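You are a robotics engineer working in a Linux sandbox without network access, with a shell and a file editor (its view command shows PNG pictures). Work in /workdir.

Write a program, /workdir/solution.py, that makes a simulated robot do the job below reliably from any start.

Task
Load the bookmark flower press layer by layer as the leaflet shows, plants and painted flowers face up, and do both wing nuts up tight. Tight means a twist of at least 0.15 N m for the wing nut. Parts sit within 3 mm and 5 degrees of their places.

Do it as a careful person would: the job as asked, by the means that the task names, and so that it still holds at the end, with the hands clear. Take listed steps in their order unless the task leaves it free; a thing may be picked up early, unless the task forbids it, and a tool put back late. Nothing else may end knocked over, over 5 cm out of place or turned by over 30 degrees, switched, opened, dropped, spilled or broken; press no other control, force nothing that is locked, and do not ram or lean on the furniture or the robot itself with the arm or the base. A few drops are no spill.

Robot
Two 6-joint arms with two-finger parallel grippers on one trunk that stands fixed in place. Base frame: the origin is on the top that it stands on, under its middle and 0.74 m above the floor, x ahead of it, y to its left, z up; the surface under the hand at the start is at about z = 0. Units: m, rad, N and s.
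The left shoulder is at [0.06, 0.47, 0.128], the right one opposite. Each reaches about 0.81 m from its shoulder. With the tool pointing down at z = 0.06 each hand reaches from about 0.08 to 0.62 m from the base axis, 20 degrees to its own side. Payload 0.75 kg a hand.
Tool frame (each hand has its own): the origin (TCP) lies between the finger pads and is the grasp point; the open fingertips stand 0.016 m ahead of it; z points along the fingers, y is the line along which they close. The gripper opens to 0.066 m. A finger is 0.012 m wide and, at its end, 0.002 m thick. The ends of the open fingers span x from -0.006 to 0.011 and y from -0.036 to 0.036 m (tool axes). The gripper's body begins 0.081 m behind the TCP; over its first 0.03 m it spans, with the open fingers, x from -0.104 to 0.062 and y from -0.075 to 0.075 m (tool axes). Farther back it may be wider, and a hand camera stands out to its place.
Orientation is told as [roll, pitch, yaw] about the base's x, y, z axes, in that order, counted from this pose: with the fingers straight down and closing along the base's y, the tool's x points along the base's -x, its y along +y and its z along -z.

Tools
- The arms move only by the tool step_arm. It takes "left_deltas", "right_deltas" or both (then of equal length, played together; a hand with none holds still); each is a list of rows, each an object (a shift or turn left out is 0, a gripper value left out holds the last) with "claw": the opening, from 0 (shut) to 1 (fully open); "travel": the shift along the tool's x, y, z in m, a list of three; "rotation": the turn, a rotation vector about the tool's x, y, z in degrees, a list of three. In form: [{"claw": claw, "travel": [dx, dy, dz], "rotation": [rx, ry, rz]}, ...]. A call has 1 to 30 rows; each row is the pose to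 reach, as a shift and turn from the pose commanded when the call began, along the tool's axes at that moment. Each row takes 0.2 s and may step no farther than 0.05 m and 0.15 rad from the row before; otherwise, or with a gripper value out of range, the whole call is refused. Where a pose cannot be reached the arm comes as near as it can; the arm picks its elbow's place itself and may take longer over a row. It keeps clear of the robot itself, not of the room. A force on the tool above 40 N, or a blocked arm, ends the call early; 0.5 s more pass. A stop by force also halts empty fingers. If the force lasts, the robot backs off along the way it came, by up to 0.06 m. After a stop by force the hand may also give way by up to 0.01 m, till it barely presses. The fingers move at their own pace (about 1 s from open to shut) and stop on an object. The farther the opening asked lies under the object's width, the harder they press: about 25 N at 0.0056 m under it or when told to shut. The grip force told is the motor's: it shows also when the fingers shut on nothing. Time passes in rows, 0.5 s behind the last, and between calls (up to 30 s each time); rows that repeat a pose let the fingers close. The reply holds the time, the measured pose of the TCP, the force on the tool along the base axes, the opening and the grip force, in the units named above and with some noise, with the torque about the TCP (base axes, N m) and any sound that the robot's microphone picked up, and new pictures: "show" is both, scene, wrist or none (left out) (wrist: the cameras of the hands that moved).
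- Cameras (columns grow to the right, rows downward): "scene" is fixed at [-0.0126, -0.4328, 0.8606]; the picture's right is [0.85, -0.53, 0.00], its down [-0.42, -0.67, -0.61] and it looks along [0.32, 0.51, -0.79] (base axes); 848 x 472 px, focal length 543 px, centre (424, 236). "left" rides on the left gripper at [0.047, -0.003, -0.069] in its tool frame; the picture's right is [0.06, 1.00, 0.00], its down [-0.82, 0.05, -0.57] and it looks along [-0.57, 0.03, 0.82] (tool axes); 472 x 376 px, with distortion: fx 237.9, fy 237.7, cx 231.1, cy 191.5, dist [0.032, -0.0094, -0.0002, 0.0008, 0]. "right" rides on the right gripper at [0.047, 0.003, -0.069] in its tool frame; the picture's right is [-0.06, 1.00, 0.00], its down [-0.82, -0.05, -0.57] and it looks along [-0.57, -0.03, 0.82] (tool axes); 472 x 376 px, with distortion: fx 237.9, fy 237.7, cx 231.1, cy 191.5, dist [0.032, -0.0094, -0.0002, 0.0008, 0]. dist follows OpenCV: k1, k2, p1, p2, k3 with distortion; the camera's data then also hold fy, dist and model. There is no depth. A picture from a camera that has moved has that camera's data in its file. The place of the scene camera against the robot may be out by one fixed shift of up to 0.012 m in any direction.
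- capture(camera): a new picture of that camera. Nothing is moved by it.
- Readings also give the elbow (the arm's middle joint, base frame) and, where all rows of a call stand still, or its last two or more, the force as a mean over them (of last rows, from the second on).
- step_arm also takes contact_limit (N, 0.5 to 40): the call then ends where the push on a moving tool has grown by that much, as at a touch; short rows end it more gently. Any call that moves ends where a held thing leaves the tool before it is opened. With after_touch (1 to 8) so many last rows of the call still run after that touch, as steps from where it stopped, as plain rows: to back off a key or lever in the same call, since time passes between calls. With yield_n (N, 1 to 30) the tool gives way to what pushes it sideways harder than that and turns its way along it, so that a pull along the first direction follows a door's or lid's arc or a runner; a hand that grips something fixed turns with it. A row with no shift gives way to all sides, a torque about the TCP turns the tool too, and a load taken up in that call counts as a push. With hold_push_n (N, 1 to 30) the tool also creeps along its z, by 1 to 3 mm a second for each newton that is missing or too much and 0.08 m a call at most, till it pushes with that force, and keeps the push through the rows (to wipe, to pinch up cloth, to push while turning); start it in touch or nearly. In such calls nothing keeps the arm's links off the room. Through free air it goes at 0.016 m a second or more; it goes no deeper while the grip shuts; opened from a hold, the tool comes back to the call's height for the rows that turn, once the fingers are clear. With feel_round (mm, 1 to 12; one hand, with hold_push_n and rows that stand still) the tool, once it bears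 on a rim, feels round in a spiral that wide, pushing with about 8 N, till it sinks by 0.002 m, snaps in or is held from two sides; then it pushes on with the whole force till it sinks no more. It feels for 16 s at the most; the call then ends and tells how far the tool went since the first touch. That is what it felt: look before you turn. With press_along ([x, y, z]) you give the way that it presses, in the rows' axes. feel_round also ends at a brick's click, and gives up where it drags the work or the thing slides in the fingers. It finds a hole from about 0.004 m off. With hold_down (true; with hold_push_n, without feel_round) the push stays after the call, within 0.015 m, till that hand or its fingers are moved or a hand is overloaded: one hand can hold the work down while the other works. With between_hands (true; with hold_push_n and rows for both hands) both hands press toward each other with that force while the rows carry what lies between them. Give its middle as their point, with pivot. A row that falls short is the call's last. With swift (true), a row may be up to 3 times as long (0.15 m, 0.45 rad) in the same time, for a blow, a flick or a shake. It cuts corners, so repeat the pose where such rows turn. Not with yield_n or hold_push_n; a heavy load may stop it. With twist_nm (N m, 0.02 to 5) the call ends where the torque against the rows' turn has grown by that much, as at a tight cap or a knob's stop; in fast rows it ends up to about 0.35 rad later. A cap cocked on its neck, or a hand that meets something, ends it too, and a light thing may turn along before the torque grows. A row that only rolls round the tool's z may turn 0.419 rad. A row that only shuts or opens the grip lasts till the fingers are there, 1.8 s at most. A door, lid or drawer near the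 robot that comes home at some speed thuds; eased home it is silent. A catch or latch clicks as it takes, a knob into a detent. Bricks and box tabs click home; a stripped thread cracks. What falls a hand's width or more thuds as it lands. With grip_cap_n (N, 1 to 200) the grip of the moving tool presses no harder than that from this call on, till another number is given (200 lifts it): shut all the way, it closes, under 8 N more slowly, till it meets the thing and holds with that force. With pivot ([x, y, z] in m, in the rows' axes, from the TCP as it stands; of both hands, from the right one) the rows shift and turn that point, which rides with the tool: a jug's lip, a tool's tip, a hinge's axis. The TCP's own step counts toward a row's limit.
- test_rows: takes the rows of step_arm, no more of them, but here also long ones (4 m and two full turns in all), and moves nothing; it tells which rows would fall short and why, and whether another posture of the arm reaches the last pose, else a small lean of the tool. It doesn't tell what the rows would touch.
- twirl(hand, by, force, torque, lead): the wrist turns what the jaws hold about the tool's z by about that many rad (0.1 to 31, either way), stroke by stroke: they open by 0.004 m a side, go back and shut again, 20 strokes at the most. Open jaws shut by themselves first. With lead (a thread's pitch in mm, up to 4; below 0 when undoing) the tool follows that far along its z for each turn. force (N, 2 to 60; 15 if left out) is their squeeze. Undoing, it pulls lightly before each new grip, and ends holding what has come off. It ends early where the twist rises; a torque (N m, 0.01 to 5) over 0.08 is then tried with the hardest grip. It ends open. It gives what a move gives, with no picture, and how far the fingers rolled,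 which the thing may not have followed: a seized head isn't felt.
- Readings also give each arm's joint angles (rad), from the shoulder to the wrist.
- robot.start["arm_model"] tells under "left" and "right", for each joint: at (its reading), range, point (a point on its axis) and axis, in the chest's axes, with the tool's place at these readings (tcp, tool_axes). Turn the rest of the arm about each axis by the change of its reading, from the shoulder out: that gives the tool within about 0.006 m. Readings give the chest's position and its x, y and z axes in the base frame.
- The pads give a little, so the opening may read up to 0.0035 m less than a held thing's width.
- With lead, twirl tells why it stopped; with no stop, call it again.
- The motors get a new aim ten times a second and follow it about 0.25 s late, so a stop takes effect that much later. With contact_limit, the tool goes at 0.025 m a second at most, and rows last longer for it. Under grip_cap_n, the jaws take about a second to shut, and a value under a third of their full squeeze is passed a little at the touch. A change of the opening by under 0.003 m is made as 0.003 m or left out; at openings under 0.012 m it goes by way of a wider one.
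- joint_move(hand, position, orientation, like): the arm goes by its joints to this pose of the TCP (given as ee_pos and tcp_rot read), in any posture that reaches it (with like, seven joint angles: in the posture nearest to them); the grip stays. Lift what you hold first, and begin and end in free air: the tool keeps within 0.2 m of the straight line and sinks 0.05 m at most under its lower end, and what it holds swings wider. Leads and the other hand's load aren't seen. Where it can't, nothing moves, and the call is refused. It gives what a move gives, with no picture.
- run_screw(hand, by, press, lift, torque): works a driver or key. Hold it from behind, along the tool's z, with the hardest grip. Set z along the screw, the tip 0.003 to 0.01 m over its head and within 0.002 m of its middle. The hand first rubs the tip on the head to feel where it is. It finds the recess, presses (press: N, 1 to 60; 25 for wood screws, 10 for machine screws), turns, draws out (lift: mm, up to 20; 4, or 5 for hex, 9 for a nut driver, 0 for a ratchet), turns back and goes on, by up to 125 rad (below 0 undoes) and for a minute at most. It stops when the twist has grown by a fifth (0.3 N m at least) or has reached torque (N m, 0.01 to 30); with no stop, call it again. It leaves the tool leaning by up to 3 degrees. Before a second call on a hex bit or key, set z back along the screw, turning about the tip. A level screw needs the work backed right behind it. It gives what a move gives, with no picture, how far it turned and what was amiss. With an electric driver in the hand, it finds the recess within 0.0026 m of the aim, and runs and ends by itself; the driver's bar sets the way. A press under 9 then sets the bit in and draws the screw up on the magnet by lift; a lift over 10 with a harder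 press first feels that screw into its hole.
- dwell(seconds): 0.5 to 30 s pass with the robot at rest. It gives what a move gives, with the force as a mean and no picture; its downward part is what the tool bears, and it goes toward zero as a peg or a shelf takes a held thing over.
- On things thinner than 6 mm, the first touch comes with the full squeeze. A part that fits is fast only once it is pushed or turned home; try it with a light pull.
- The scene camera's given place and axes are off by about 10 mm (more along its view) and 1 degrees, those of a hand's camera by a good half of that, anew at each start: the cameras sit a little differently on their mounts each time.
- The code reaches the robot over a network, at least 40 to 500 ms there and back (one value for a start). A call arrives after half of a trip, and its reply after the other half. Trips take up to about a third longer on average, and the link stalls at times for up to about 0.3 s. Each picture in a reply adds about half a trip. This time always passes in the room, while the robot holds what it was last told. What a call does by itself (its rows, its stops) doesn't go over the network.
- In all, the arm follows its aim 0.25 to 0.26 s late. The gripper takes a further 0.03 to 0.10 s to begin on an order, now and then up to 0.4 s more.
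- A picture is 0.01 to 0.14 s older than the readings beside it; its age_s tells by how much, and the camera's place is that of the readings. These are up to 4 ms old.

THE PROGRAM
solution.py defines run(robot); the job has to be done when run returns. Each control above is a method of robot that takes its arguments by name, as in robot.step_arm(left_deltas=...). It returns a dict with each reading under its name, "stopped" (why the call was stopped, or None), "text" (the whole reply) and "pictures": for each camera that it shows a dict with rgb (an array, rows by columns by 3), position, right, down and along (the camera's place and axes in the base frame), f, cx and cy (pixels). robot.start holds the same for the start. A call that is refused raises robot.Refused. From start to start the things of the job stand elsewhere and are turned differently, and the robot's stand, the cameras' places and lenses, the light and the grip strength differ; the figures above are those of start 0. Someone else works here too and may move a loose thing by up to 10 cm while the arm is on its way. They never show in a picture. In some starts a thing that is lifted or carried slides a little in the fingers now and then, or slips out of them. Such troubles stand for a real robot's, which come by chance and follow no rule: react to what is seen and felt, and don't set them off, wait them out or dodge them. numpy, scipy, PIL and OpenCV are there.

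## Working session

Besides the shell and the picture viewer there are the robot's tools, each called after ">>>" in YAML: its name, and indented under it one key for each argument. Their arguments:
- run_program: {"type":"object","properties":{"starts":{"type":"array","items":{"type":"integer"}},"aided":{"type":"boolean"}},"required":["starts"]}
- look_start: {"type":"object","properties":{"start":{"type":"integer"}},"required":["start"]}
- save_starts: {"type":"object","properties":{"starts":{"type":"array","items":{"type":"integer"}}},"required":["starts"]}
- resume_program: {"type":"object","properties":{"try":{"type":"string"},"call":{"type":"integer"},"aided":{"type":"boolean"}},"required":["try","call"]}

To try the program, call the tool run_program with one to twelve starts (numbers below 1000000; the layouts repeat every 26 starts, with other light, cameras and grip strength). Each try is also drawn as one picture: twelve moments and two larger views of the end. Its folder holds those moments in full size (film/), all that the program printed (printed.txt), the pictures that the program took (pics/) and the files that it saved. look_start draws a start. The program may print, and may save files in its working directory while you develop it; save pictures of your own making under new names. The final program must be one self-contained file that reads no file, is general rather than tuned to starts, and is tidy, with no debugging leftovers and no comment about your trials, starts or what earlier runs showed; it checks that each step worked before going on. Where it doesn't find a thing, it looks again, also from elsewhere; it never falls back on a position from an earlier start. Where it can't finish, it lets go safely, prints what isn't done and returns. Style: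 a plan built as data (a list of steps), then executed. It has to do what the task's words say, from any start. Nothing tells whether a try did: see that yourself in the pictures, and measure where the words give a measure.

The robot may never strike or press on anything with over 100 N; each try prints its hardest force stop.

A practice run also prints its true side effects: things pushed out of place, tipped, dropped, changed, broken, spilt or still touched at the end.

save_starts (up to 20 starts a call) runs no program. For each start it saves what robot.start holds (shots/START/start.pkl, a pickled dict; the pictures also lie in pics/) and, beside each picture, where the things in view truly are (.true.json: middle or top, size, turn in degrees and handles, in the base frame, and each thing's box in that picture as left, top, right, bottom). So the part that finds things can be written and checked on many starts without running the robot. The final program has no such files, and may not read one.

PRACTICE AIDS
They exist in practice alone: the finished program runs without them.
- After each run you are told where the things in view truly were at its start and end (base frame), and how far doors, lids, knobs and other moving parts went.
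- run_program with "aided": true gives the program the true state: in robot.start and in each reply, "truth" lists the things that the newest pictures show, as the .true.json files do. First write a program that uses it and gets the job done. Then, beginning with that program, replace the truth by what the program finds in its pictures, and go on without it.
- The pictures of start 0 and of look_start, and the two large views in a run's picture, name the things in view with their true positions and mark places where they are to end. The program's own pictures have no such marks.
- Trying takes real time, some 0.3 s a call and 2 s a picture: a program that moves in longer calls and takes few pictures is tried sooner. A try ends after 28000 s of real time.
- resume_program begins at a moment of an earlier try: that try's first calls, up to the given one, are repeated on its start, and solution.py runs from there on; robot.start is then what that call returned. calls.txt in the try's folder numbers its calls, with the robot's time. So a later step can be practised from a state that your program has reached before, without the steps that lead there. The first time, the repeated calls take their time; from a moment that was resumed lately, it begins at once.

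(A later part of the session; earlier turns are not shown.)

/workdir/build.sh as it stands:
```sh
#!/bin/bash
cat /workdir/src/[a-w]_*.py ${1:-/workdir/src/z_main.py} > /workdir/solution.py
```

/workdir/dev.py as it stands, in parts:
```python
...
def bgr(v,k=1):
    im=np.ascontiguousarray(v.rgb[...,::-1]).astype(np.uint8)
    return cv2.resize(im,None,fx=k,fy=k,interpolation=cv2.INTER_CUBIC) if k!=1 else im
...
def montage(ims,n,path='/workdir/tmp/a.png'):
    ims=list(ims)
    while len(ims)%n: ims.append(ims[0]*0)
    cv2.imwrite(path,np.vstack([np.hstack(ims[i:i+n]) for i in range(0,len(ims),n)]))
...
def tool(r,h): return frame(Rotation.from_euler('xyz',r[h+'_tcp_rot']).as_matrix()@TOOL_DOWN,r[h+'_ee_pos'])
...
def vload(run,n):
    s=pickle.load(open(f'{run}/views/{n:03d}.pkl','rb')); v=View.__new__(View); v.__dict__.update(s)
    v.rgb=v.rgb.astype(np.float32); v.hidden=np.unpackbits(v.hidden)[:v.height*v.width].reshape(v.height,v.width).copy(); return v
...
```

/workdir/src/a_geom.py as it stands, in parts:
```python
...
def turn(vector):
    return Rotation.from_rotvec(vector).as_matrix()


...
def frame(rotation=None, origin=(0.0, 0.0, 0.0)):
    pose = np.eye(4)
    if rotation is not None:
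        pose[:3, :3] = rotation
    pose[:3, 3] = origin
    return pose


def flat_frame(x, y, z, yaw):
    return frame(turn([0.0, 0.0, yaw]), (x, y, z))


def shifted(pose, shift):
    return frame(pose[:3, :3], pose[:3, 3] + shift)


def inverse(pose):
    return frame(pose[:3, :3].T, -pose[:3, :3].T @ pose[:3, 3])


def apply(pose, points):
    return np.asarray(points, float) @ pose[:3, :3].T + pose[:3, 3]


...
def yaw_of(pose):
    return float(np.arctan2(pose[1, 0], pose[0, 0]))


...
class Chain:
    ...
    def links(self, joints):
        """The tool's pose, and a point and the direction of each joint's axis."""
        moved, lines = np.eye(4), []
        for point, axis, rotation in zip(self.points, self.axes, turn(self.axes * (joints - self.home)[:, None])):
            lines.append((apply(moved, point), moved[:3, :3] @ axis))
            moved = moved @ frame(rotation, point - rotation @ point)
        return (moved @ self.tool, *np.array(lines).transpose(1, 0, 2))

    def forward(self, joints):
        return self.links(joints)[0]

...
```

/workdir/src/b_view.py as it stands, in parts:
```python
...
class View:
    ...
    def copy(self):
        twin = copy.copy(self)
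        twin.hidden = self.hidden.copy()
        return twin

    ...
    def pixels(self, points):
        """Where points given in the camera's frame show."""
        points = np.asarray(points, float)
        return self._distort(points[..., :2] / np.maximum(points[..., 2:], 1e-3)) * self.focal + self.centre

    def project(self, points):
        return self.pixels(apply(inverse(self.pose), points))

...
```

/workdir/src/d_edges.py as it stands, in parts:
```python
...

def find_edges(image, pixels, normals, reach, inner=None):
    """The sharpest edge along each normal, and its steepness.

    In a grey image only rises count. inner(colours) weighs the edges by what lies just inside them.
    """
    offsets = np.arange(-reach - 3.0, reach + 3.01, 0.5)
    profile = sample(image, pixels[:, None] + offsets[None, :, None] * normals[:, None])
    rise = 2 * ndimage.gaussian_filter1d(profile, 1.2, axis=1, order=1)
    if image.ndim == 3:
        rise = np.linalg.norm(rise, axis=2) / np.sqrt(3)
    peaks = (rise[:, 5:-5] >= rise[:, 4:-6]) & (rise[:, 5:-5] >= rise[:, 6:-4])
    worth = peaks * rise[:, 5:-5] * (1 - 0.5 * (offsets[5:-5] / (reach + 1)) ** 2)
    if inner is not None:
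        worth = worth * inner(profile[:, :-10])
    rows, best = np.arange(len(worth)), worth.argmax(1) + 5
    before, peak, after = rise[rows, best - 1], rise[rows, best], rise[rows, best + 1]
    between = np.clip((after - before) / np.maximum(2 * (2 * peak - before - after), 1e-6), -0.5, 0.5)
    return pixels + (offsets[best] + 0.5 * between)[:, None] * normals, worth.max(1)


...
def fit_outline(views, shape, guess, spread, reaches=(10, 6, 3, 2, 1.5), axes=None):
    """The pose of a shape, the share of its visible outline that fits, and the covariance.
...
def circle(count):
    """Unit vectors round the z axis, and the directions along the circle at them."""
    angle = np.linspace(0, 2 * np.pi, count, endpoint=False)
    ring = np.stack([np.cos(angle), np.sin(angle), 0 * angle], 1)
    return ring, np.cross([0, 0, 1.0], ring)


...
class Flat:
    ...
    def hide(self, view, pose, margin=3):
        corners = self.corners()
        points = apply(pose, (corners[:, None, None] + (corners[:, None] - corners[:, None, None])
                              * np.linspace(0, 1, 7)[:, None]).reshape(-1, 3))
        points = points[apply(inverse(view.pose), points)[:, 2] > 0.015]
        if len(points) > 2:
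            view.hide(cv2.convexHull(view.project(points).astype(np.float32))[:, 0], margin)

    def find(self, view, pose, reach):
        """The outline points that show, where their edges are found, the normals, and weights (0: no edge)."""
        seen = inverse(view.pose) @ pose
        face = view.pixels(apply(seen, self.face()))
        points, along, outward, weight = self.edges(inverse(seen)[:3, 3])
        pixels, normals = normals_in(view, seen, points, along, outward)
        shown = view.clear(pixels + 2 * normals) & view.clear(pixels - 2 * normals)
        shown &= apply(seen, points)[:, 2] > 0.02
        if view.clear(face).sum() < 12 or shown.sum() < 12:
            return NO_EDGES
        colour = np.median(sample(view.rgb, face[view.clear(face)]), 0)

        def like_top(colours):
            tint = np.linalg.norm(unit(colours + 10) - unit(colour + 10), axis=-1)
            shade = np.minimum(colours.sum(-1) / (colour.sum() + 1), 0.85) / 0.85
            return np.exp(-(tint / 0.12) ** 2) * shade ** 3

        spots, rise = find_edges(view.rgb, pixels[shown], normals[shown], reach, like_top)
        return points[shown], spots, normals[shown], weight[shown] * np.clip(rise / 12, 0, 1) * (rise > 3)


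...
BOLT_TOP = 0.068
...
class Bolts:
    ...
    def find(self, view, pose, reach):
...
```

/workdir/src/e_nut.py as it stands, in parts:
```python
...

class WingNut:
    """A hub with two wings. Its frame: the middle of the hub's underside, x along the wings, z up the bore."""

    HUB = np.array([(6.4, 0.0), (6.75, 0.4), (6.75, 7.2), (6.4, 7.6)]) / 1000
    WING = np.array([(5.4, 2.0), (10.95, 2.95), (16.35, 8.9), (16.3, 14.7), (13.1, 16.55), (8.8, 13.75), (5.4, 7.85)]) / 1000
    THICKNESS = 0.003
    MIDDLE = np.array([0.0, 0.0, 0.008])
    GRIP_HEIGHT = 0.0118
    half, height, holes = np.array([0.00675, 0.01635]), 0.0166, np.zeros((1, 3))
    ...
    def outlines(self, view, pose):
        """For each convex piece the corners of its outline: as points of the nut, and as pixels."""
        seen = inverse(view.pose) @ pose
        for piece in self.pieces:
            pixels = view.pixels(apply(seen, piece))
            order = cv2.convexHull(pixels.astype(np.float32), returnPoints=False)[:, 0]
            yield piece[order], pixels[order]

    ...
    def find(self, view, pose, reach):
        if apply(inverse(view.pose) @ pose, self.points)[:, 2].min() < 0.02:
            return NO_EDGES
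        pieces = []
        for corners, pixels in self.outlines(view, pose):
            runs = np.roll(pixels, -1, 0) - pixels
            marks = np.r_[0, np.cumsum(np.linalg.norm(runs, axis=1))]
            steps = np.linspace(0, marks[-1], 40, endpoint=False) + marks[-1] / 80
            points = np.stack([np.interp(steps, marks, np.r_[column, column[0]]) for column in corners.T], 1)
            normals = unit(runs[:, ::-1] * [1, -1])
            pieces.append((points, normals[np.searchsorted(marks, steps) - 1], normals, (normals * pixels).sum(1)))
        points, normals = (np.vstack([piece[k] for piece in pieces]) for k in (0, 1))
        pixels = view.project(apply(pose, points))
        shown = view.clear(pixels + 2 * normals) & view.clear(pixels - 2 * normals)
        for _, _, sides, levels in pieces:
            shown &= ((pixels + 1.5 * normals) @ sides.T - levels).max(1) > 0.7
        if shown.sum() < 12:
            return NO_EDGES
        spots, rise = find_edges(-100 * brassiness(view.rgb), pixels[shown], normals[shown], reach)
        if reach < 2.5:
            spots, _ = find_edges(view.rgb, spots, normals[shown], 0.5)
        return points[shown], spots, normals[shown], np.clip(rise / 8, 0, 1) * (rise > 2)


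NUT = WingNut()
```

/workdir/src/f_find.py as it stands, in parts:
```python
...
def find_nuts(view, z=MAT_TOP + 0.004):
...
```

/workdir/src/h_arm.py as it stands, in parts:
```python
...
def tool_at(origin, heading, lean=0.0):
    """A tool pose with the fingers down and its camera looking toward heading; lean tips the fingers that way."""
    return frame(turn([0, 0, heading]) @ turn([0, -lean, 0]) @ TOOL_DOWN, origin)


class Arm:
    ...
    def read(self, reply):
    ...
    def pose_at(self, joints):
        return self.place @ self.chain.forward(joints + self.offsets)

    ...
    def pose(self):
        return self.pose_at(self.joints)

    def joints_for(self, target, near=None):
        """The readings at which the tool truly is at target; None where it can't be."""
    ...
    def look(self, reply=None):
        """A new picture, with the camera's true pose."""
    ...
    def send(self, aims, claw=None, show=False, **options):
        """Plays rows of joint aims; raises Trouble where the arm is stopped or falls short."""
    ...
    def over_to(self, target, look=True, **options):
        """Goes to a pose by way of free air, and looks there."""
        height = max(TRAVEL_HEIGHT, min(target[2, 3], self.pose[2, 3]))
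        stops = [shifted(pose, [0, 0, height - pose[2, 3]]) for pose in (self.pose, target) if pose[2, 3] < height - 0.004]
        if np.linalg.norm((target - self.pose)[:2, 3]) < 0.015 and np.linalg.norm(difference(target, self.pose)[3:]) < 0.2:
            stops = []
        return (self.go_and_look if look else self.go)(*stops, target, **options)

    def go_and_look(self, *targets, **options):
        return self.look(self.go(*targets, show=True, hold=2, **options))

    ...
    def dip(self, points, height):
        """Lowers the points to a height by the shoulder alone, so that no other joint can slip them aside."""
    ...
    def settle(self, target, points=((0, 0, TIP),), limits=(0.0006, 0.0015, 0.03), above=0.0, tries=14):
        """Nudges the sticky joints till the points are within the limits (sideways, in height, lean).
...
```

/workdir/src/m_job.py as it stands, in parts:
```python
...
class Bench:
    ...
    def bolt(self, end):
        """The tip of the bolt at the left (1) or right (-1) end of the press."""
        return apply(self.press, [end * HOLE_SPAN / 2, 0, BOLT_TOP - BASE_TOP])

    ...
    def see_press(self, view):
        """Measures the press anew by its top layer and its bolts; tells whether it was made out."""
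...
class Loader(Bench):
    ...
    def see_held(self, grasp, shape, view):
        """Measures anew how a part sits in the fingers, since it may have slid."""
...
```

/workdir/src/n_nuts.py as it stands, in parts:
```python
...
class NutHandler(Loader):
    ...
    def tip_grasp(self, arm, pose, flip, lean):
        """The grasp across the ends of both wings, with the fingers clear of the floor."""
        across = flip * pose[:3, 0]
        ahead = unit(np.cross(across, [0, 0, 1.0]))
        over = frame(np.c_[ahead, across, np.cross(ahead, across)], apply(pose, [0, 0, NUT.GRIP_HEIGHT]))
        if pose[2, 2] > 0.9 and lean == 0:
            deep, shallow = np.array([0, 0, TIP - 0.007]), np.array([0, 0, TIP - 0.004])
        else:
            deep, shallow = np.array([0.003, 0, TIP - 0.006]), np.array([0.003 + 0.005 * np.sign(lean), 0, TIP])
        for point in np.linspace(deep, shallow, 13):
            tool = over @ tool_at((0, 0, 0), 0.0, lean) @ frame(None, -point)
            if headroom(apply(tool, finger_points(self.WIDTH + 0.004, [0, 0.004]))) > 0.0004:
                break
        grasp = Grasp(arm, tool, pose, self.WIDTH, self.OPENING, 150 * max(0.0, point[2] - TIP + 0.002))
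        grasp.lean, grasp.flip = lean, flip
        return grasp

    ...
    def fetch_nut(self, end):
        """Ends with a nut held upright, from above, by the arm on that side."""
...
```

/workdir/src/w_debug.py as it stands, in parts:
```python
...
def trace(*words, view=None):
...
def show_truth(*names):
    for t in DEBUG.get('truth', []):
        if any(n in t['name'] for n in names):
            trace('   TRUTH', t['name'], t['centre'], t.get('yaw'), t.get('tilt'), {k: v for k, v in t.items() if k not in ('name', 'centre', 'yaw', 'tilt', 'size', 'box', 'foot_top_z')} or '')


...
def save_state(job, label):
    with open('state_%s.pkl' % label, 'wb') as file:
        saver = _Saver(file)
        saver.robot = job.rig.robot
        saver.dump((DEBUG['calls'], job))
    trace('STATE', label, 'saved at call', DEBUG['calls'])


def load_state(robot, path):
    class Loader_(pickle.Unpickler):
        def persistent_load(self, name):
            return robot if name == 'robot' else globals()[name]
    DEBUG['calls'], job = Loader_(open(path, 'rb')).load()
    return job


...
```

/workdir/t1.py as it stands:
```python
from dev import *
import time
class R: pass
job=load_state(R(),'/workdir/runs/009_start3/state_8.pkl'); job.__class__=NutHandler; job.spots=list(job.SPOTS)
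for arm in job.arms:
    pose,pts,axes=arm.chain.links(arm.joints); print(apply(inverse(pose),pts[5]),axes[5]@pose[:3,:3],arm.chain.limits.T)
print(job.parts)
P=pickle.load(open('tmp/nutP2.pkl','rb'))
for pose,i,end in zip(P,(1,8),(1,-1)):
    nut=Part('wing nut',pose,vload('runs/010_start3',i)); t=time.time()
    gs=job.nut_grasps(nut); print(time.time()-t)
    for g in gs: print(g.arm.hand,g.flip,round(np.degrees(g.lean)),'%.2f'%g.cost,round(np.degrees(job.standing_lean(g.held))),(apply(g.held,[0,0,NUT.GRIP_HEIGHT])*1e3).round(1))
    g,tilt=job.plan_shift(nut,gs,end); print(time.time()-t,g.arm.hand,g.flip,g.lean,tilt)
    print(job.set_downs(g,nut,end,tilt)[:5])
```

```bash
cd /workdir && python - <<'E'
s=open('src/n_nuts.py').read()
a=s.index("        across = flip * pose[:3, 0]"); b=s.index("        if pose[2, 2] > 0.9 and lean == 0")
s=s[:a]+'''        slope = np.arcsin(flip * pose[2, 0])
        askew = np.clip(slope, -0.25, 0.25) * (abs(pose[2, 2]) < 0.9)
        over = flat_frame(*apply(pose, [0, 0, NUT.GRIP_HEIGHT]), yaw_of(pose) - flip * np.pi / 2)
        over = over @ frame(turn([slope - askew, 0, 0])) @ frame(None, (0, 0, -self.WIDTH / 2 * abs(np.sin(askew))))
'''+s[b:]
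open('src/n_nuts.py','w').write(s)
E
python t1.py | tail -18
cat > exp/e7.py <<'E'

def run(robot):
    job=load_state(robot,'/workdir/runs/009_start3/state_8.pkl'); job.__class__=NutHandler
    grasp=job.fetch_nut(-1)
    show_truth('nut')
    job.grasp=grasp
    save_state(job,'held')
E
./build.sh exp/e7.py
```

```text
3.2229995727539062 left -1 0.2617993877991494 -1.5707963267948966
[(0.08896786703076538, (-0.135, 0.1), np.float64(1.0471975511965976), 0.7573972500836854), (0.08896786703076538, (-0.11, 0.125), np.float64(1.0471975511965976), 0.7573972500836854), (0.08896786703076538, (-0.08, 0.135), np.float64(1.0471975511965976), 0.7573972500836854), (0.12624566425156836, (-0.08, 0.135), np.float64(0.5235987755982988), 0.7573972500836854), (0.22519139832821394, (-0.135, 0.1), np.float64(4.1887902047863905), 0.7573972500836854)]
0.40417957305908203
left 1 30 0.15 120 [ 5.1 -0.  11.5]
left 1 38 0.15 128 [ 4.7  0.  11.8]
left -1 -38 0.15 -128 [ 1.3 -0.  11.8]
left -1 -30 0.15 -120 [ 0.9 -0.  11.5]
right -1 -15 0.18 -105 [ 0.3 -0.  10.6]
right -1 0 0.18 -90 [ 3.  -0.  10.5]
right -1 -38 0.25 -128 [ 1.3 -0.  11.8]
right -1 -30 0.25 -120 [ 0.9 -0.  11.5]
left -1 -15 0.29 -105 [ 0.3 -0.  10.6]
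left 1 46 0.41 136 [ 4.3  0.  12.2]
right -1 15 0.41 -75 [ 6.1  0.  11.1]
left 1 15 0.45 105 [ 6.1  0.  11.1]
right 1 -15 1.10 75 [ 0.3  0.  10.6]
4.7456443309783936 right -1 0.0 1.5707963267948966
[(0.029097050331372467, (0.07, -0.11), np.float64(1.5707963267948966), -0.008553928480531603), (0.08145692789120229, (-0.135, -0.1), np.float64(2.0943951023931953), -0.008553928480531603), (0.08145692789120229, (-0.11, -0.125), np.float64(2.0943951023931953), -0.008553928480531603), (0.12798258234811719, (-0.135, -0.1), np.float64(0.0), -0.008553928480531603), (0.12798258234811719, (-0.11, -0.125), np.float64(0.0), -0.008553928480531603)]
```

>>> resume_program:
  try: "009_start3"
  call: 212
  aided: true

```text
start 3: the program ran to its end; ended at 547 s after 46 calls; force stops 0; side effects: press nut1 is still touched; picture: runs/011_start3/film.png
truly, at the start (base frame, m): corrugated card middle [0.275, 0.24, 0.019], turned -90.0 degrees; pansy sheet middle [0.37, -0.27, 0.019], turned -90.0 degrees; pink blotter middle [0.465, 0.24, 0.019], turned -90.0 degrees; corrugated card middle [0.465, -0.27, 0.019], turned -90.0 degrees; fern sheet middle [0.37, 0.24, 0.019], turned -90.0 degrees; pink blotter middle [0.275, -0.27, 0.019], turned -90.0 degrees; painted top board middle [0.47, -0.015, 0.014], turned -90.0 degrees; washer middle [0.26, 0.01, 0.018], turned -90.0 degrees; washer middle [0.26, -0.04, 0.018], turned -90.0 degrees; wing nut middle [0.222, 0.057, 0.013], turned 99.0 degrees; wing nut middle [0.222, -0.113, 0.015], turned -17.0 degrees; press base middle [0.36, -0.015, 0.038], turned -90.0 degrees; blue project board middle [0.375, -0.015, 0.009], turned -90.0 degrees; leaflet middle [0.635, -0.015, 0.133], turned -90.0 degrees
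truly, at the end (base frame, m): corrugated card middle [0.359, -0.015, 0.025], turned -89.0 degrees; pansy sheet middle [0.359, -0.015, 0.029], turned -89.0 degrees; pink blotter middle [0.359, -0.016, 0.044], turned -90.0 degrees; corrugated card middle [0.359, -0.014, 0.037], turned -90.0 degrees; fern sheet middle [0.358, -0.016, 0.041], turned -90.0 degrees; pink blotter middle [0.359, -0.014, 0.033], turned -89.0 degrees; painted top board middle [0.36, -0.015, 0.052], turned -90.0 degrees; washer middle [0.359, 0.068, 0.059], turned -135.0 degrees; washer middle [0.359, -0.098, 0.059], turned -45.0 degrees; wing nut middle [0.222, 0.057, 0.013], turned 99.0 degrees; wing nut middle [0.237, -0.112, 0.041], turned 13.0 degrees; press base middle [0.359, -0.015, 0.038], turned -90.0 degrees; blue project board middle [0.375, -0.015, 0.009], turned -90.0 degrees; coloured pencil middle [0.631, 0.461, 0.09], turned -160.0 degrees; coloured pencil middle [0.663, 0.447, 0.084], turned -70.0 degrees; leaflet middle [0.635, -0.015, 0.133], turned -90.0 degrees
```

```bash
cd /workdir && cat runs/011_start3/trace.txt | cut -c1-200; ls runs/011_start3/views
```

```text
c213 t417 v1 look left n 3018 surprise [ 0.078  0.08  -0.064 -0.464  0.081  0.361] odd 0 tool [-39.8 129.6 171.1]
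c213 t417 noted [('wing nut', [-150.0, -92.0, 13.0])]
c215 t426 v2 look right n 1451 surprise [ 0.138 -0.114  0.016  0.802 -0.364  0.38 ] odd 1 tool [-145.5  -85.6   62.9]
c215 t426 noted [('wing nut', [-149.0, -91.0, 15.0])]
c216 t430 v3 look right n 1267 surprise [ 0.065  0.101 -0.092 -0.845  0.703 -0.561] odd 1 tool [-143.9  -86.5   63.9]
c216 t430 noted [('wing nut', [-149.0, -90.0, 14.0])]
c216 t430 nut [-148.9  -90.5   14.8] axis [-0.3 -1.  -0. ] wings [ 0.9 -0.3 -0.3] 0.91
c217 t436 v4 look right n 1355 surprise [-0.1 -0.2  0.3  0.8  1.2 -0.8] odd 3 tool [-150.6  -98.6   56. ]
c217 t436 take nut right lean 0.0 moved [ 0.   0.1 -0.1 -5.5 -0.6  5.7] grip [ 3.  0. 11.] 0.14999999999999988
c218 t438 settle 1 worst 0.96
c221 t443 settle 2 worst 0.99
c222 t445 gripped 0.0317 off [ 0.3 -0.1 -0.6  1.2  4.9 -1.4]
c223 t447 v5 look right n 1276 surprise [ 0.1  0.2 -0.3 -0.2  0.7  1.1] odd 5 tool [-152.7 -100.4   48.6]
c223 t447 held [  0.3  -0.2   0.1  -0.3  19.3 -10.2] 0.92
c223 t447 set down (0.07, -0.11) [ 90.   -1.5 -91.5  90. ] 0.027672167739637477
c224 t454 v6 look right n 1842 surprise [ 0.179 -0.203  0.344  0.3    0.21   0.066] odd 1 tool [  70.5 -111.    53.6]
c224 t454 held [-0.4  0.2  0.5  2.1 27.1  3.3] 0.81
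c229 t462 settle 4 worst 0.85
c232 t468 v7 look right n 1993 surprise [ 0.121 -0.004 -0.365 -0.11   0.436 -0.524] odd 2 tool [  70.1 -110.1   59.9]
c232 t468 noted [('wing nut', [71.0, -101.0, 12.0])]
c233 t473 v8 look right n 1497 surprise [ 0.148 -0.199  0.042  0.202 -0.164  0.558] odd 1 tool [ 61.5 -92.4  63.1]
c233 t473 noted [('wing nut', [70.0, -102.0, 13.0])]
c234 t476 v9 look right n 1399 surprise [-0.029  0.099  0.169 -0.377 -0.198 -0.292] odd 0 tool [ 64.9 -96.5  64.3]
c234 t476 noted [('wing nut', [70.0, -101.0, 13.0]), ('wing nut', [-171.0, 73.0, 14.0])]
c234 t476 nut [  70.4 -101.8   14.7] axis [ 0. -1. -0.] wings [-1.  -0.   0.3] 0.81
c236 t490 v10 look right n 1330 surprise [-0.1  0.3  0.2  0.3 -0.8 -0.9] odd 1 tool [  72.  -122.    56.3]
c236 t490 take nut right lean -38.0 moved [ 0.2  0.  -0.1  2.1 -0.4 -3.8] grip [ 0.9  0.  12.3] 0.22499999999999995
c237 t492 settle 1 worst 0.63
c239 t496 settle 1 worst 0.92
c240 t498 gripped 0.0317 off [  0.4  -1.3  -0.7 -11.3   2.9  -5.7]
c241 t500 v11 look right n 1262 surprise [ 0.2  0.3  0.  -0.2  0.1  1.4] odd 4 tool [  69.8 -124.2   45.6]
c241 t500 held [ -0.3   0.2   0.5  13.7 -11.3  -7.6] 0.91
c241 t500 set down (-0.135, -0.1) [300.   46.   53.1   0. ] 0.5513763900987876
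c242 t507 v12 look right n 797 surprise [ 0.222 -0.311 -0.078 -0.282  0.638  0.54 ] odd 1 tool [-141.   -92.5   62.4]
c242 t507 held [-1.  -0.4  3.6 50.2 -7.1 -8. ] 0.74
c244 t511 settle 1 worst 0.54
c247 t517 v13 look right n 750 surprise [ 0.2  0.3 -0.1  1.   0.5 -1.3] odd 3 tool [-141.7  -90.7   70.6]
c247 t517 noted [('wing nut', [-137.0, -96.0, 8.0])]
c248 t524 v14 look right n 1539 surprise [-0.2 -0.1  0.  -1.8  0.5 -0.6] odd 1 tool [-129.3  -83.    67.2]
c248 t524 noted [('wing nut', [-138.0, -95.0, 15.0])]
c249 t528 v15 look right n 1212 surprise [-0.   0.2  0.  -1.2 -0.9  1.8] odd 2 tool [-130.1  -82.1   67.4]
c249 t528 noted [('wing nut', [-136.0, -93.0, 5.0])]
c249 t528 nut [-137.7  -94.6    7.6] axis [ 0. -0.  1.] wings [-1.  -0.2  0. ] 0.69
c250 t533 v16 look right n 1094 surprise [ 0.1 -0.1  0.2  1.1 -0.5 -0.3] odd 0 tool [-137.   -95.1   60.2]
c250 t533 take nut right lean 0.0 moved [-0.1  0.  -0.1 -7.2 -5.3  3.5] grip [0. 0. 9.] 0.5
c251 t535 settle 1 worst 0.81
c256 t542 settle 4 worst 0.51
c257 t544 gripped 0.0322 off [ 0.5  0.5  0.1  2.9 -0.7 -4.8]
c258 t546 v17 look right n 1008 surprise [ 0.  -0.1 -0.2  0.   1.4  0.4] odd 2 tool [-137.7  -96.1   52.4]
c258 t546 held [ -2.6  -0.5   3.2 -21.3 -17.5 -29.6] 0.68
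c258 t546    TRUTH wing nut [0.222, 0.057, 0.013] 99.0 118 
c258 t546    TRUTH wing nut [0.237, -0.112, 0.041] 13.0 0 
c258 t546 STATE held saved at call 258
001.pkl
002.pkl
003.pkl
004.pkl
005.pkl
006.pkl
007.pkl
008.pkl
009.pkl
010.pkl
011.pkl
012.pkl
013.pkl
014.pkl
015.pkl
016.pkl
017.pkl
```

```bash
cd /workdir && cat >> dev.py <<'E'
def crop(v,p,k=4,size=400,poses=(),label=None):
    M=np.array([[k,0,size/2-k*p[0]],[0,k,size/2-k*p[1]]])
    im=cv2.warpAffine(bgr(v),M,(size,size),flags=cv2.INTER_CUBIC)
    for pose,col in zip(poses,((0,0,255),(0,255,0),(255,0,255))):
        for _,px in NUT.outlines(v,pose):
            cv2.polylines(im,[np.round((px*k+M[:,2])*16).astype(np.int32)],True,col,1,cv2.LINE_AA,4)
    if label is not None: cv2.putText(im,str(label),(5,20),0,.7,(0,0,255),2)
    return im
def tips(run,ns,k=3,size=480,n=4,z=.012):
    run=glob.glob('/workdir/runs/'+run+'*')[0]
    montage([crop(v,v.project(apply(v.tool,[0,0,z])),k,size,label=i) for i in ns for v in [vload(run,i)]],n)
E
python -c "
from dev import *
tips('011',[4,5,6,7,10,11,12,13,14,15,16,17],z=.025,k=2.6)"
```

```text
(no output)
```

View /workdir/tmp/a.png

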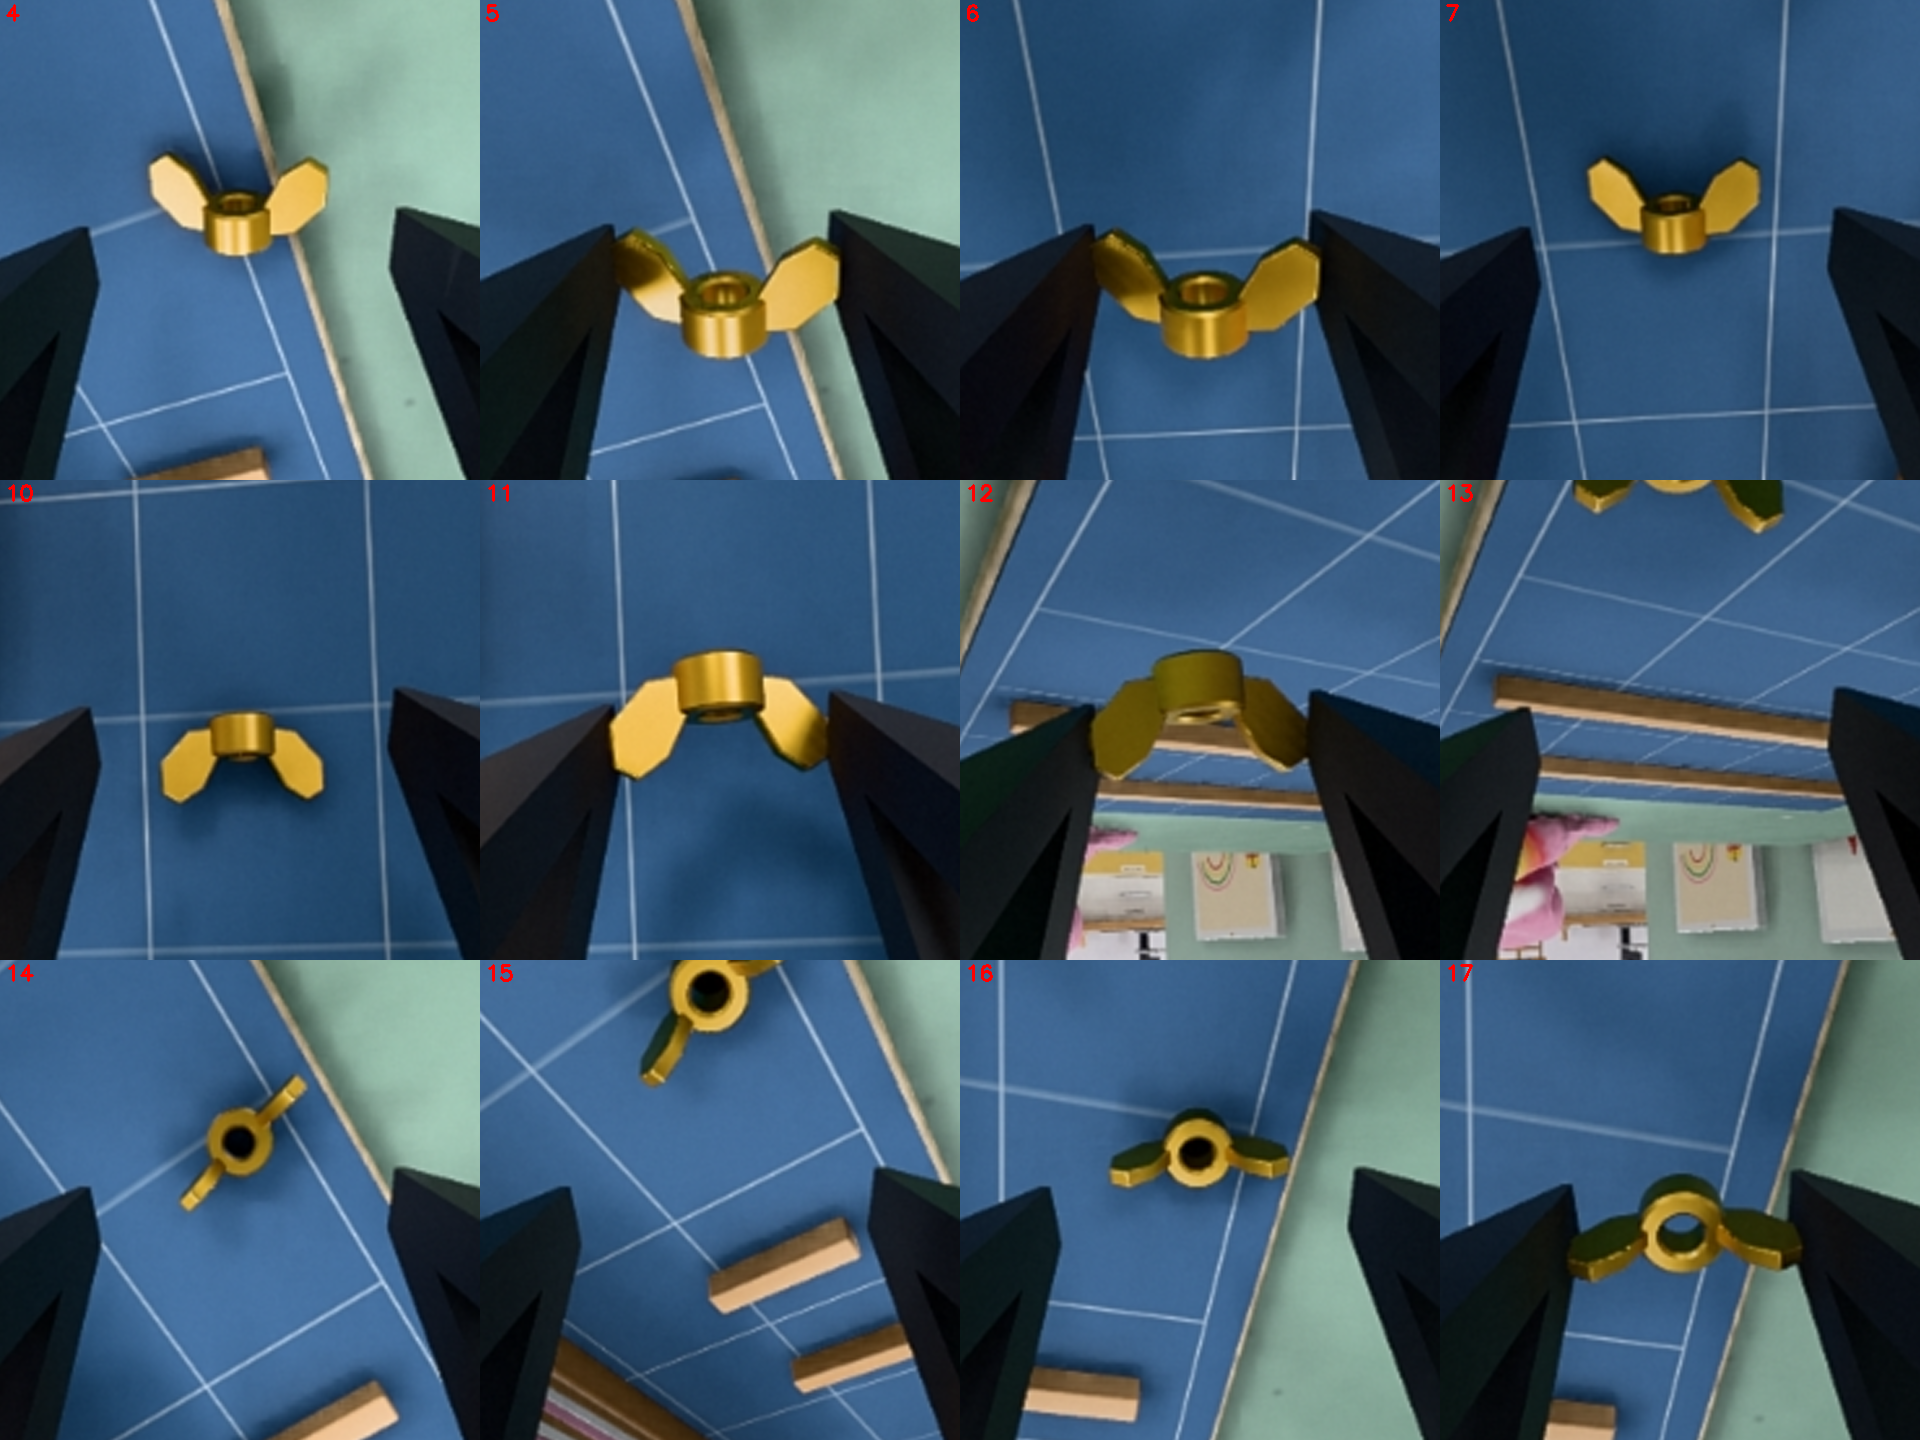

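```bash
cd /workdir && python - <<'E'
s=open('src/d_edges.py').read()
s=s.replace('''def find_edges(image, pixels, normals, reach, inner=None):''','''def find_edges(image, pixels, normals, reach, inner=None, outer=None):''')
s=s.replace('''inner(colours) weighs the edges by what lies just inside them.''','''inner(colours) and outer(colours) weigh an edge by what lies next to it.''')
s=s.replace('''        worth = worth * inner(profile[:, :-10])
''','''        worth = worth * inner(profile[:, :-10])
    if outer is not None:
        worth = worth * outer(profile[:, 10:])
''')
open('src/d_edges.py','w').write(s)
s=open('src/e_nut.py').read()
a=s.index("        spots, rise = find_edges(-100"); b=s.index("        return points[shown], spots")
s=s[:a]+'''        spots, rise = find_edges(view.rgb, pixels[shown], normals[shown], reach,
                                 lambda colours: 0.05 + like_nut(colours), lambda colours: 1.1 - like_nut(colours))
'''+s[b:]
s=s.replace('''class WingNut:''','''def like_nut(rgb):
    """From 0 to 1: how like brass a colour is, be it in the light or dark and greenish where it mirrors the room."""
    red, green = rgb[..., 0] - rgb[..., 2], rgb[..., 1] - rgb[..., 2]
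    deep = np.clip(10 * green / (rgb[..., 1] + rgb[..., 2] + 12) - 0.9, 0, 1)
    return deep * np.clip((green - 0.58 * red) / (0.1 * np.abs(red) + 1), 0.15, 1)


class WingNut:''')
open('src/e_nut.py','w').write(s)
E
cat > t1.py <<'E'
from dev import *
class R: pass
job=load_state(R(),'/workdir/runs/011_start3/state_held.pkl')
run='runs/011_start3'; ims=[]
for i in (4,5,6,7,10,11,12,13,14,15,16,17):
    v=vload(run,i); z=apply(v.tool,[0,0,.012])[2] if i in(5,6,11,12,17) else .012
    ps=find_nuts(v,z) if i!=12 else []
    if i==12: pose=v.tool@held
    else: pose=min(ps,key=lambda p:np.linalg.norm(p.middle-v.tool[:3,3])).pose
    pose,share,cov=fit_outline([v],NUT,pose,NUT_SPREAD,(4,3,2,2))
    held=inverse(v.tool)@pose
    print(i,'%.2f'%share,(pose[:3,3]*1e3).round(1),pose[:3,2].round(2),'held',(apply(held,[0,0,.0118])*1e3).round(1),held[:3,2].round(2),(np.sqrt(np.diag(cov))*1e3).round(1))
    im=crop(v,q:=v.project(apply(pose,NUT.MIDDLE)),5,480,[pose],i)
    f=NUT.find(v,pose,2)
    for s,w in zip(f[1],f[3]): cv2.circle(im,tuple(np.round((s-q)*5+240).astype(int)),2,(255,255,255) if w>.5 else (255,0,255),-1)
    ims.append(im)
montage(ims,4)
E
python t1.py
```

```text
4 0.80 [-148.7  -89.9   13.5] [-0.31 -0.95 -0.03] held [ 3.   0.3 42.9] [1.   0.04 0.03] [ 0.2  0.4  1.1 50.1 75.9 32.5]
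5 0.88 [-150.5  -92.2   38.6] [-0.28 -0.96 -0.01] held [ 3.3 -0.  10.2] [ 1.   -0.    0.02] [ 0.2  0.5  0.8 30.3 47.9 24.5]
6 0.97 [  70.7 -102.    42. ] [-0.04 -1.    0.07] held [ 2.5  0.3 10.8] [ 1.    0.03 -0.04] [ 0.2  0.5  0.8 26.3 45.1 21.3]
7 0.86 [  70.7 -100.5   11.7] [-0.05 -1.   -0.  ] held [ 0.4 -0.6 48.4] [1.   0.04 0.04] [ 0.2  0.4  1.2 40.1 71.6 25.9]
10 0.88 [  70.4 -101.6   13.9] [-0.02 -1.   -0.08] held [-19.9  -0.   39.6] [-0.83 -0.03 -0.55] [ 0.2  0.2  1.1 35.1 70.8 12.6]
11 0.93 [  69.  -102.8   36.4] [ 0.02 -1.    0.01] held [ 2.2 -0.1 13. ] [-0.79  0.02 -0.61] [ 0.2  0.2  1.1 24.6 33.6 11.3]
12 0.87 [-137.7  -98.9   39.5] [ 0.07 -0.04  1.  ] held [ 2.3  0.1 13.5] [-0.76  0.04 -0.65] [ 0.5  0.8  0.4 25.7 14.1 34.2]
13 0.94 [-137.9  -94.9    8.6] [0.01 0.01 1.  ] held [32.1  1.7 39. ] [-0.71  0.   -0.7 ] [ 0.4  0.5  0.5 19.2 16.9 23.8]
14 0.91 [-137.8  -94.9   13.3] [-0.01  0.13 -0.99] held [-6.6  1.7 66.6] [-0.39  0.07  0.92] [ 0.3  0.2  2.2 16.7 55.6  8.9]
15 0.89 [-137.3  -94.6    6.7] [0.   0.01 1.  ] held [26.3 -0.1 43.7] [-0.26  0.   -0.97] [ 0.3  0.3  0.9 12.7 24.8 11. ]
16 0.90 [-137.7  -94.8    7.6] [-0. -0.  1.] held [-0.4  0.2 40.9] [-0.    0.01 -1.  ] [ 0.3  0.3  0.9 16.5 27.5 14. ]
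17 0.99 [-137.7  -96.7   32.3] [0.01 0.01 1.  ] held [ 0.4 -0.1  8.3] [ 0.01  0.   -1.  ] [ 0.2  0.4  0.8 15.9 25.6 19.8]
```

View /workdir/tmp/a.png

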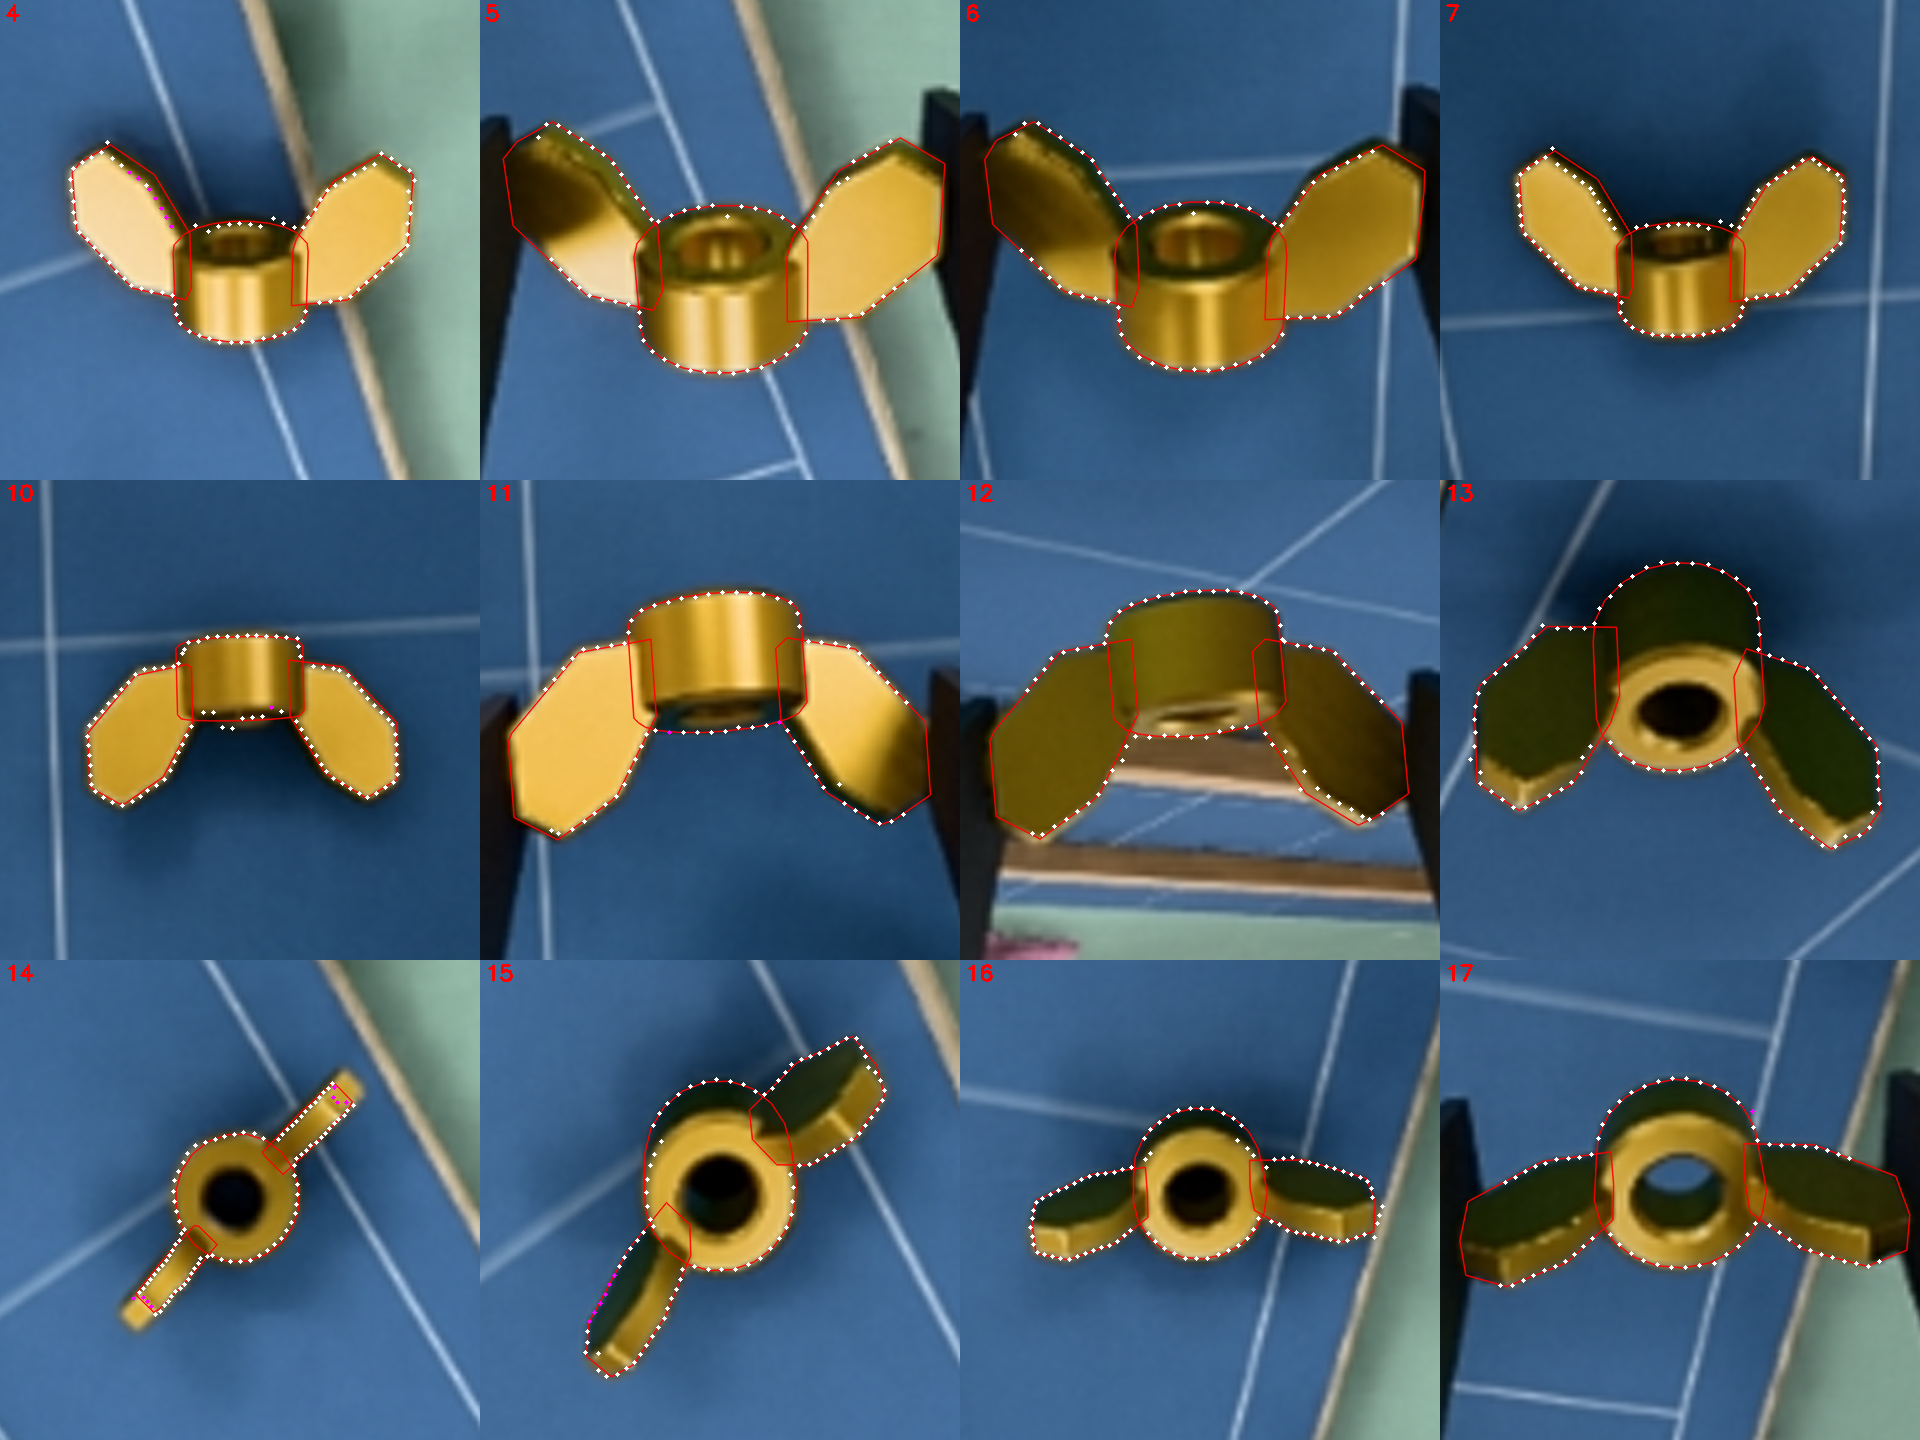

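```bash
cd /workdir && cat > exp/e8.py <<'E'

def run(robot):
    job=load_state(robot,'/workdir/runs/011_start3/state_held.pkl')
    grasp=job.grasp; arm=grasp.arm; end=-1; rig=job.rig
    grasp.held=frame(None,(0,0,.0087+.0118))@frame(turn([np.pi,0,0])@turn([0,0,np.pi/2]))
    job.see_held(grasp,NUT,arm.look())
    way=np.sign(arm.chain.links(arm.joints)[2][5]@arm.chain.forward(arm.joints)[:3,2])
    T=tool_at(job.bolt(end),0); q=arm.joints_for(T); q[5]=-way*1.9; heading=yaw_of(arm.pose_at(q))+np.pi
    trace('way',way,'heading',np.degrees(heading))
    def tool(bottom):
        T=tool_at((0,0,0),heading); return shifted(T,np.r_[job.bolt(end)[:2],bottom]-apply(T,grasp.held[:3,3]))
    view=arm.over_to(shifted(tool(BOLT_TOP+.01),[0,0,.03]))
    job.see_held(grasp,NUT,view); NUT.hide(view,view.tool@grasp.held); job.see_press(view)
    view=arm.go_and_look(tool(BOLT_TOP+.012),pace=.008)
    job.see_held(grasp,NUT,view); NUT.hide(view,view.tool@grasp.held); job.see_press(view)
    mouths=apply(grasp.held,NUT.mouths())
    arm.settle(tool(BOLT_TOP),mouths,(.0004,.0015,.02),above=.004)
    def log(tag):
        p=arm.pose@grasp.held
        trace(tag,(p[:3,3]-job.bolt(end))*1e3,'axis',p[:3,2]*1e3,'lag',(arm.aim-arm.joints)*1e3,'q6 %.3f'%arm.joints[5],'gap %.1f'%(arm.gap*1e3),arm.force)
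    log('above')
    job.see_held(grasp,NUT,arm.look())
    arm.dip(mouths,BOLT_TOP-.003)
    log('dipped')
    job.see_held(grasp,NUT,arm.look()); log('seen'); show_truth('nut','base')
    job.way=way
    save_state(job,'on')
    for k in range(3):
        a=arm.aim.copy(); d=np.r_[0,0,0,0,0,way*.25]
        r=arm.send([a+d*i for i in (1,2,3,4,5,6,6)],show=True)
        log('turned'); trace(r['right_torque']); job.see_held(grasp,NUT,arm.look(r)); log('seen'); show_truth('nut','base')
    save_state(job,'turned')
E
./build.sh exp/e8.py
```

```text
(no output)
```

>>> resume_program:
  try: "011_start3"
  call: 258
  aided: true

```text
start 3: the program ran to its end; ended at 581 s after 19 calls; force stops 0; side effects: press nut1 is still touched; picture: runs/012_start3/film.png
truly, at the start (base frame, m): corrugated card middle [0.275, 0.24, 0.019], turned -90.0 degrees; pansy sheet middle [0.37, -0.27, 0.019], turned -90.0 degrees; pink blotter middle [0.465, 0.24, 0.019], turned -90.0 degrees; corrugated card middle [0.465, -0.27, 0.019], turned -90.0 degrees; fern sheet middle [0.37, 0.24, 0.019], turned -90.0 degrees; pink blotter middle [0.275, -0.27, 0.019], turned -90.0 degrees; painted top board middle [0.47, -0.015, 0.014], turned -90.0 degrees; washer middle [0.26, 0.01, 0.018], turned -90.0 degrees; washer middle [0.26, -0.04, 0.018], turned -90.0 degrees; wing nut middle [0.222, 0.057, 0.013], turned 99.0 degrees; wing nut middle [0.222, -0.113, 0.015], turned -17.0 degrees; press base middle [0.36, -0.015, 0.038], turned -90.0 degrees; blue project board middle [0.375, -0.015, 0.009], turned -90.0 degrees; leaflet middle [0.635, -0.015, 0.133], turned -90.0 degrees
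truly, at the end (base frame, m): corrugated card middle [0.362, -0.017, 0.025], turned -90.0 degrees; pansy sheet middle [0.362, -0.017, 0.029], turned -90.0 degrees; corrugated card middle [0.361, -0.017, 0.037], turned -90.0 degrees; fern sheet middle [0.361, -0.017, 0.041], turned -90.0 degrees; pink blotter middle [0.36, -0.017, 0.033], turned -90.0 degrees; painted top board middle [0.361, -0.016, 0.052], turned -90.0 degrees; washer middle [0.36, 0.068, 0.059], turned -129.0 degrees; washer middle [0.362, -0.098, 0.059], turned -41.0 degrees; wing nut middle [0.222, 0.057, 0.013], turned 99.0 degrees; wing nut middle [0.361, -0.099, 0.074], turned 171.0 degrees; press base middle [0.361, -0.016, 0.038], turned -89.0 degrees; blue project board middle [0.375, -0.015, 0.009], turned -90.0 degrees; leaflet middle [0.635, -0.015, 0.133], turned -90.0 degrees; coloured pencil middle [0.631, 0.461, 0.09], turned -160.0 degrees; coloured pencil middle [0.663, 0.447, 0.084], turned -70.0 degrees; coloured pencil middle [0.648, 0.49, 0.073], turned 110.0 degrees
```

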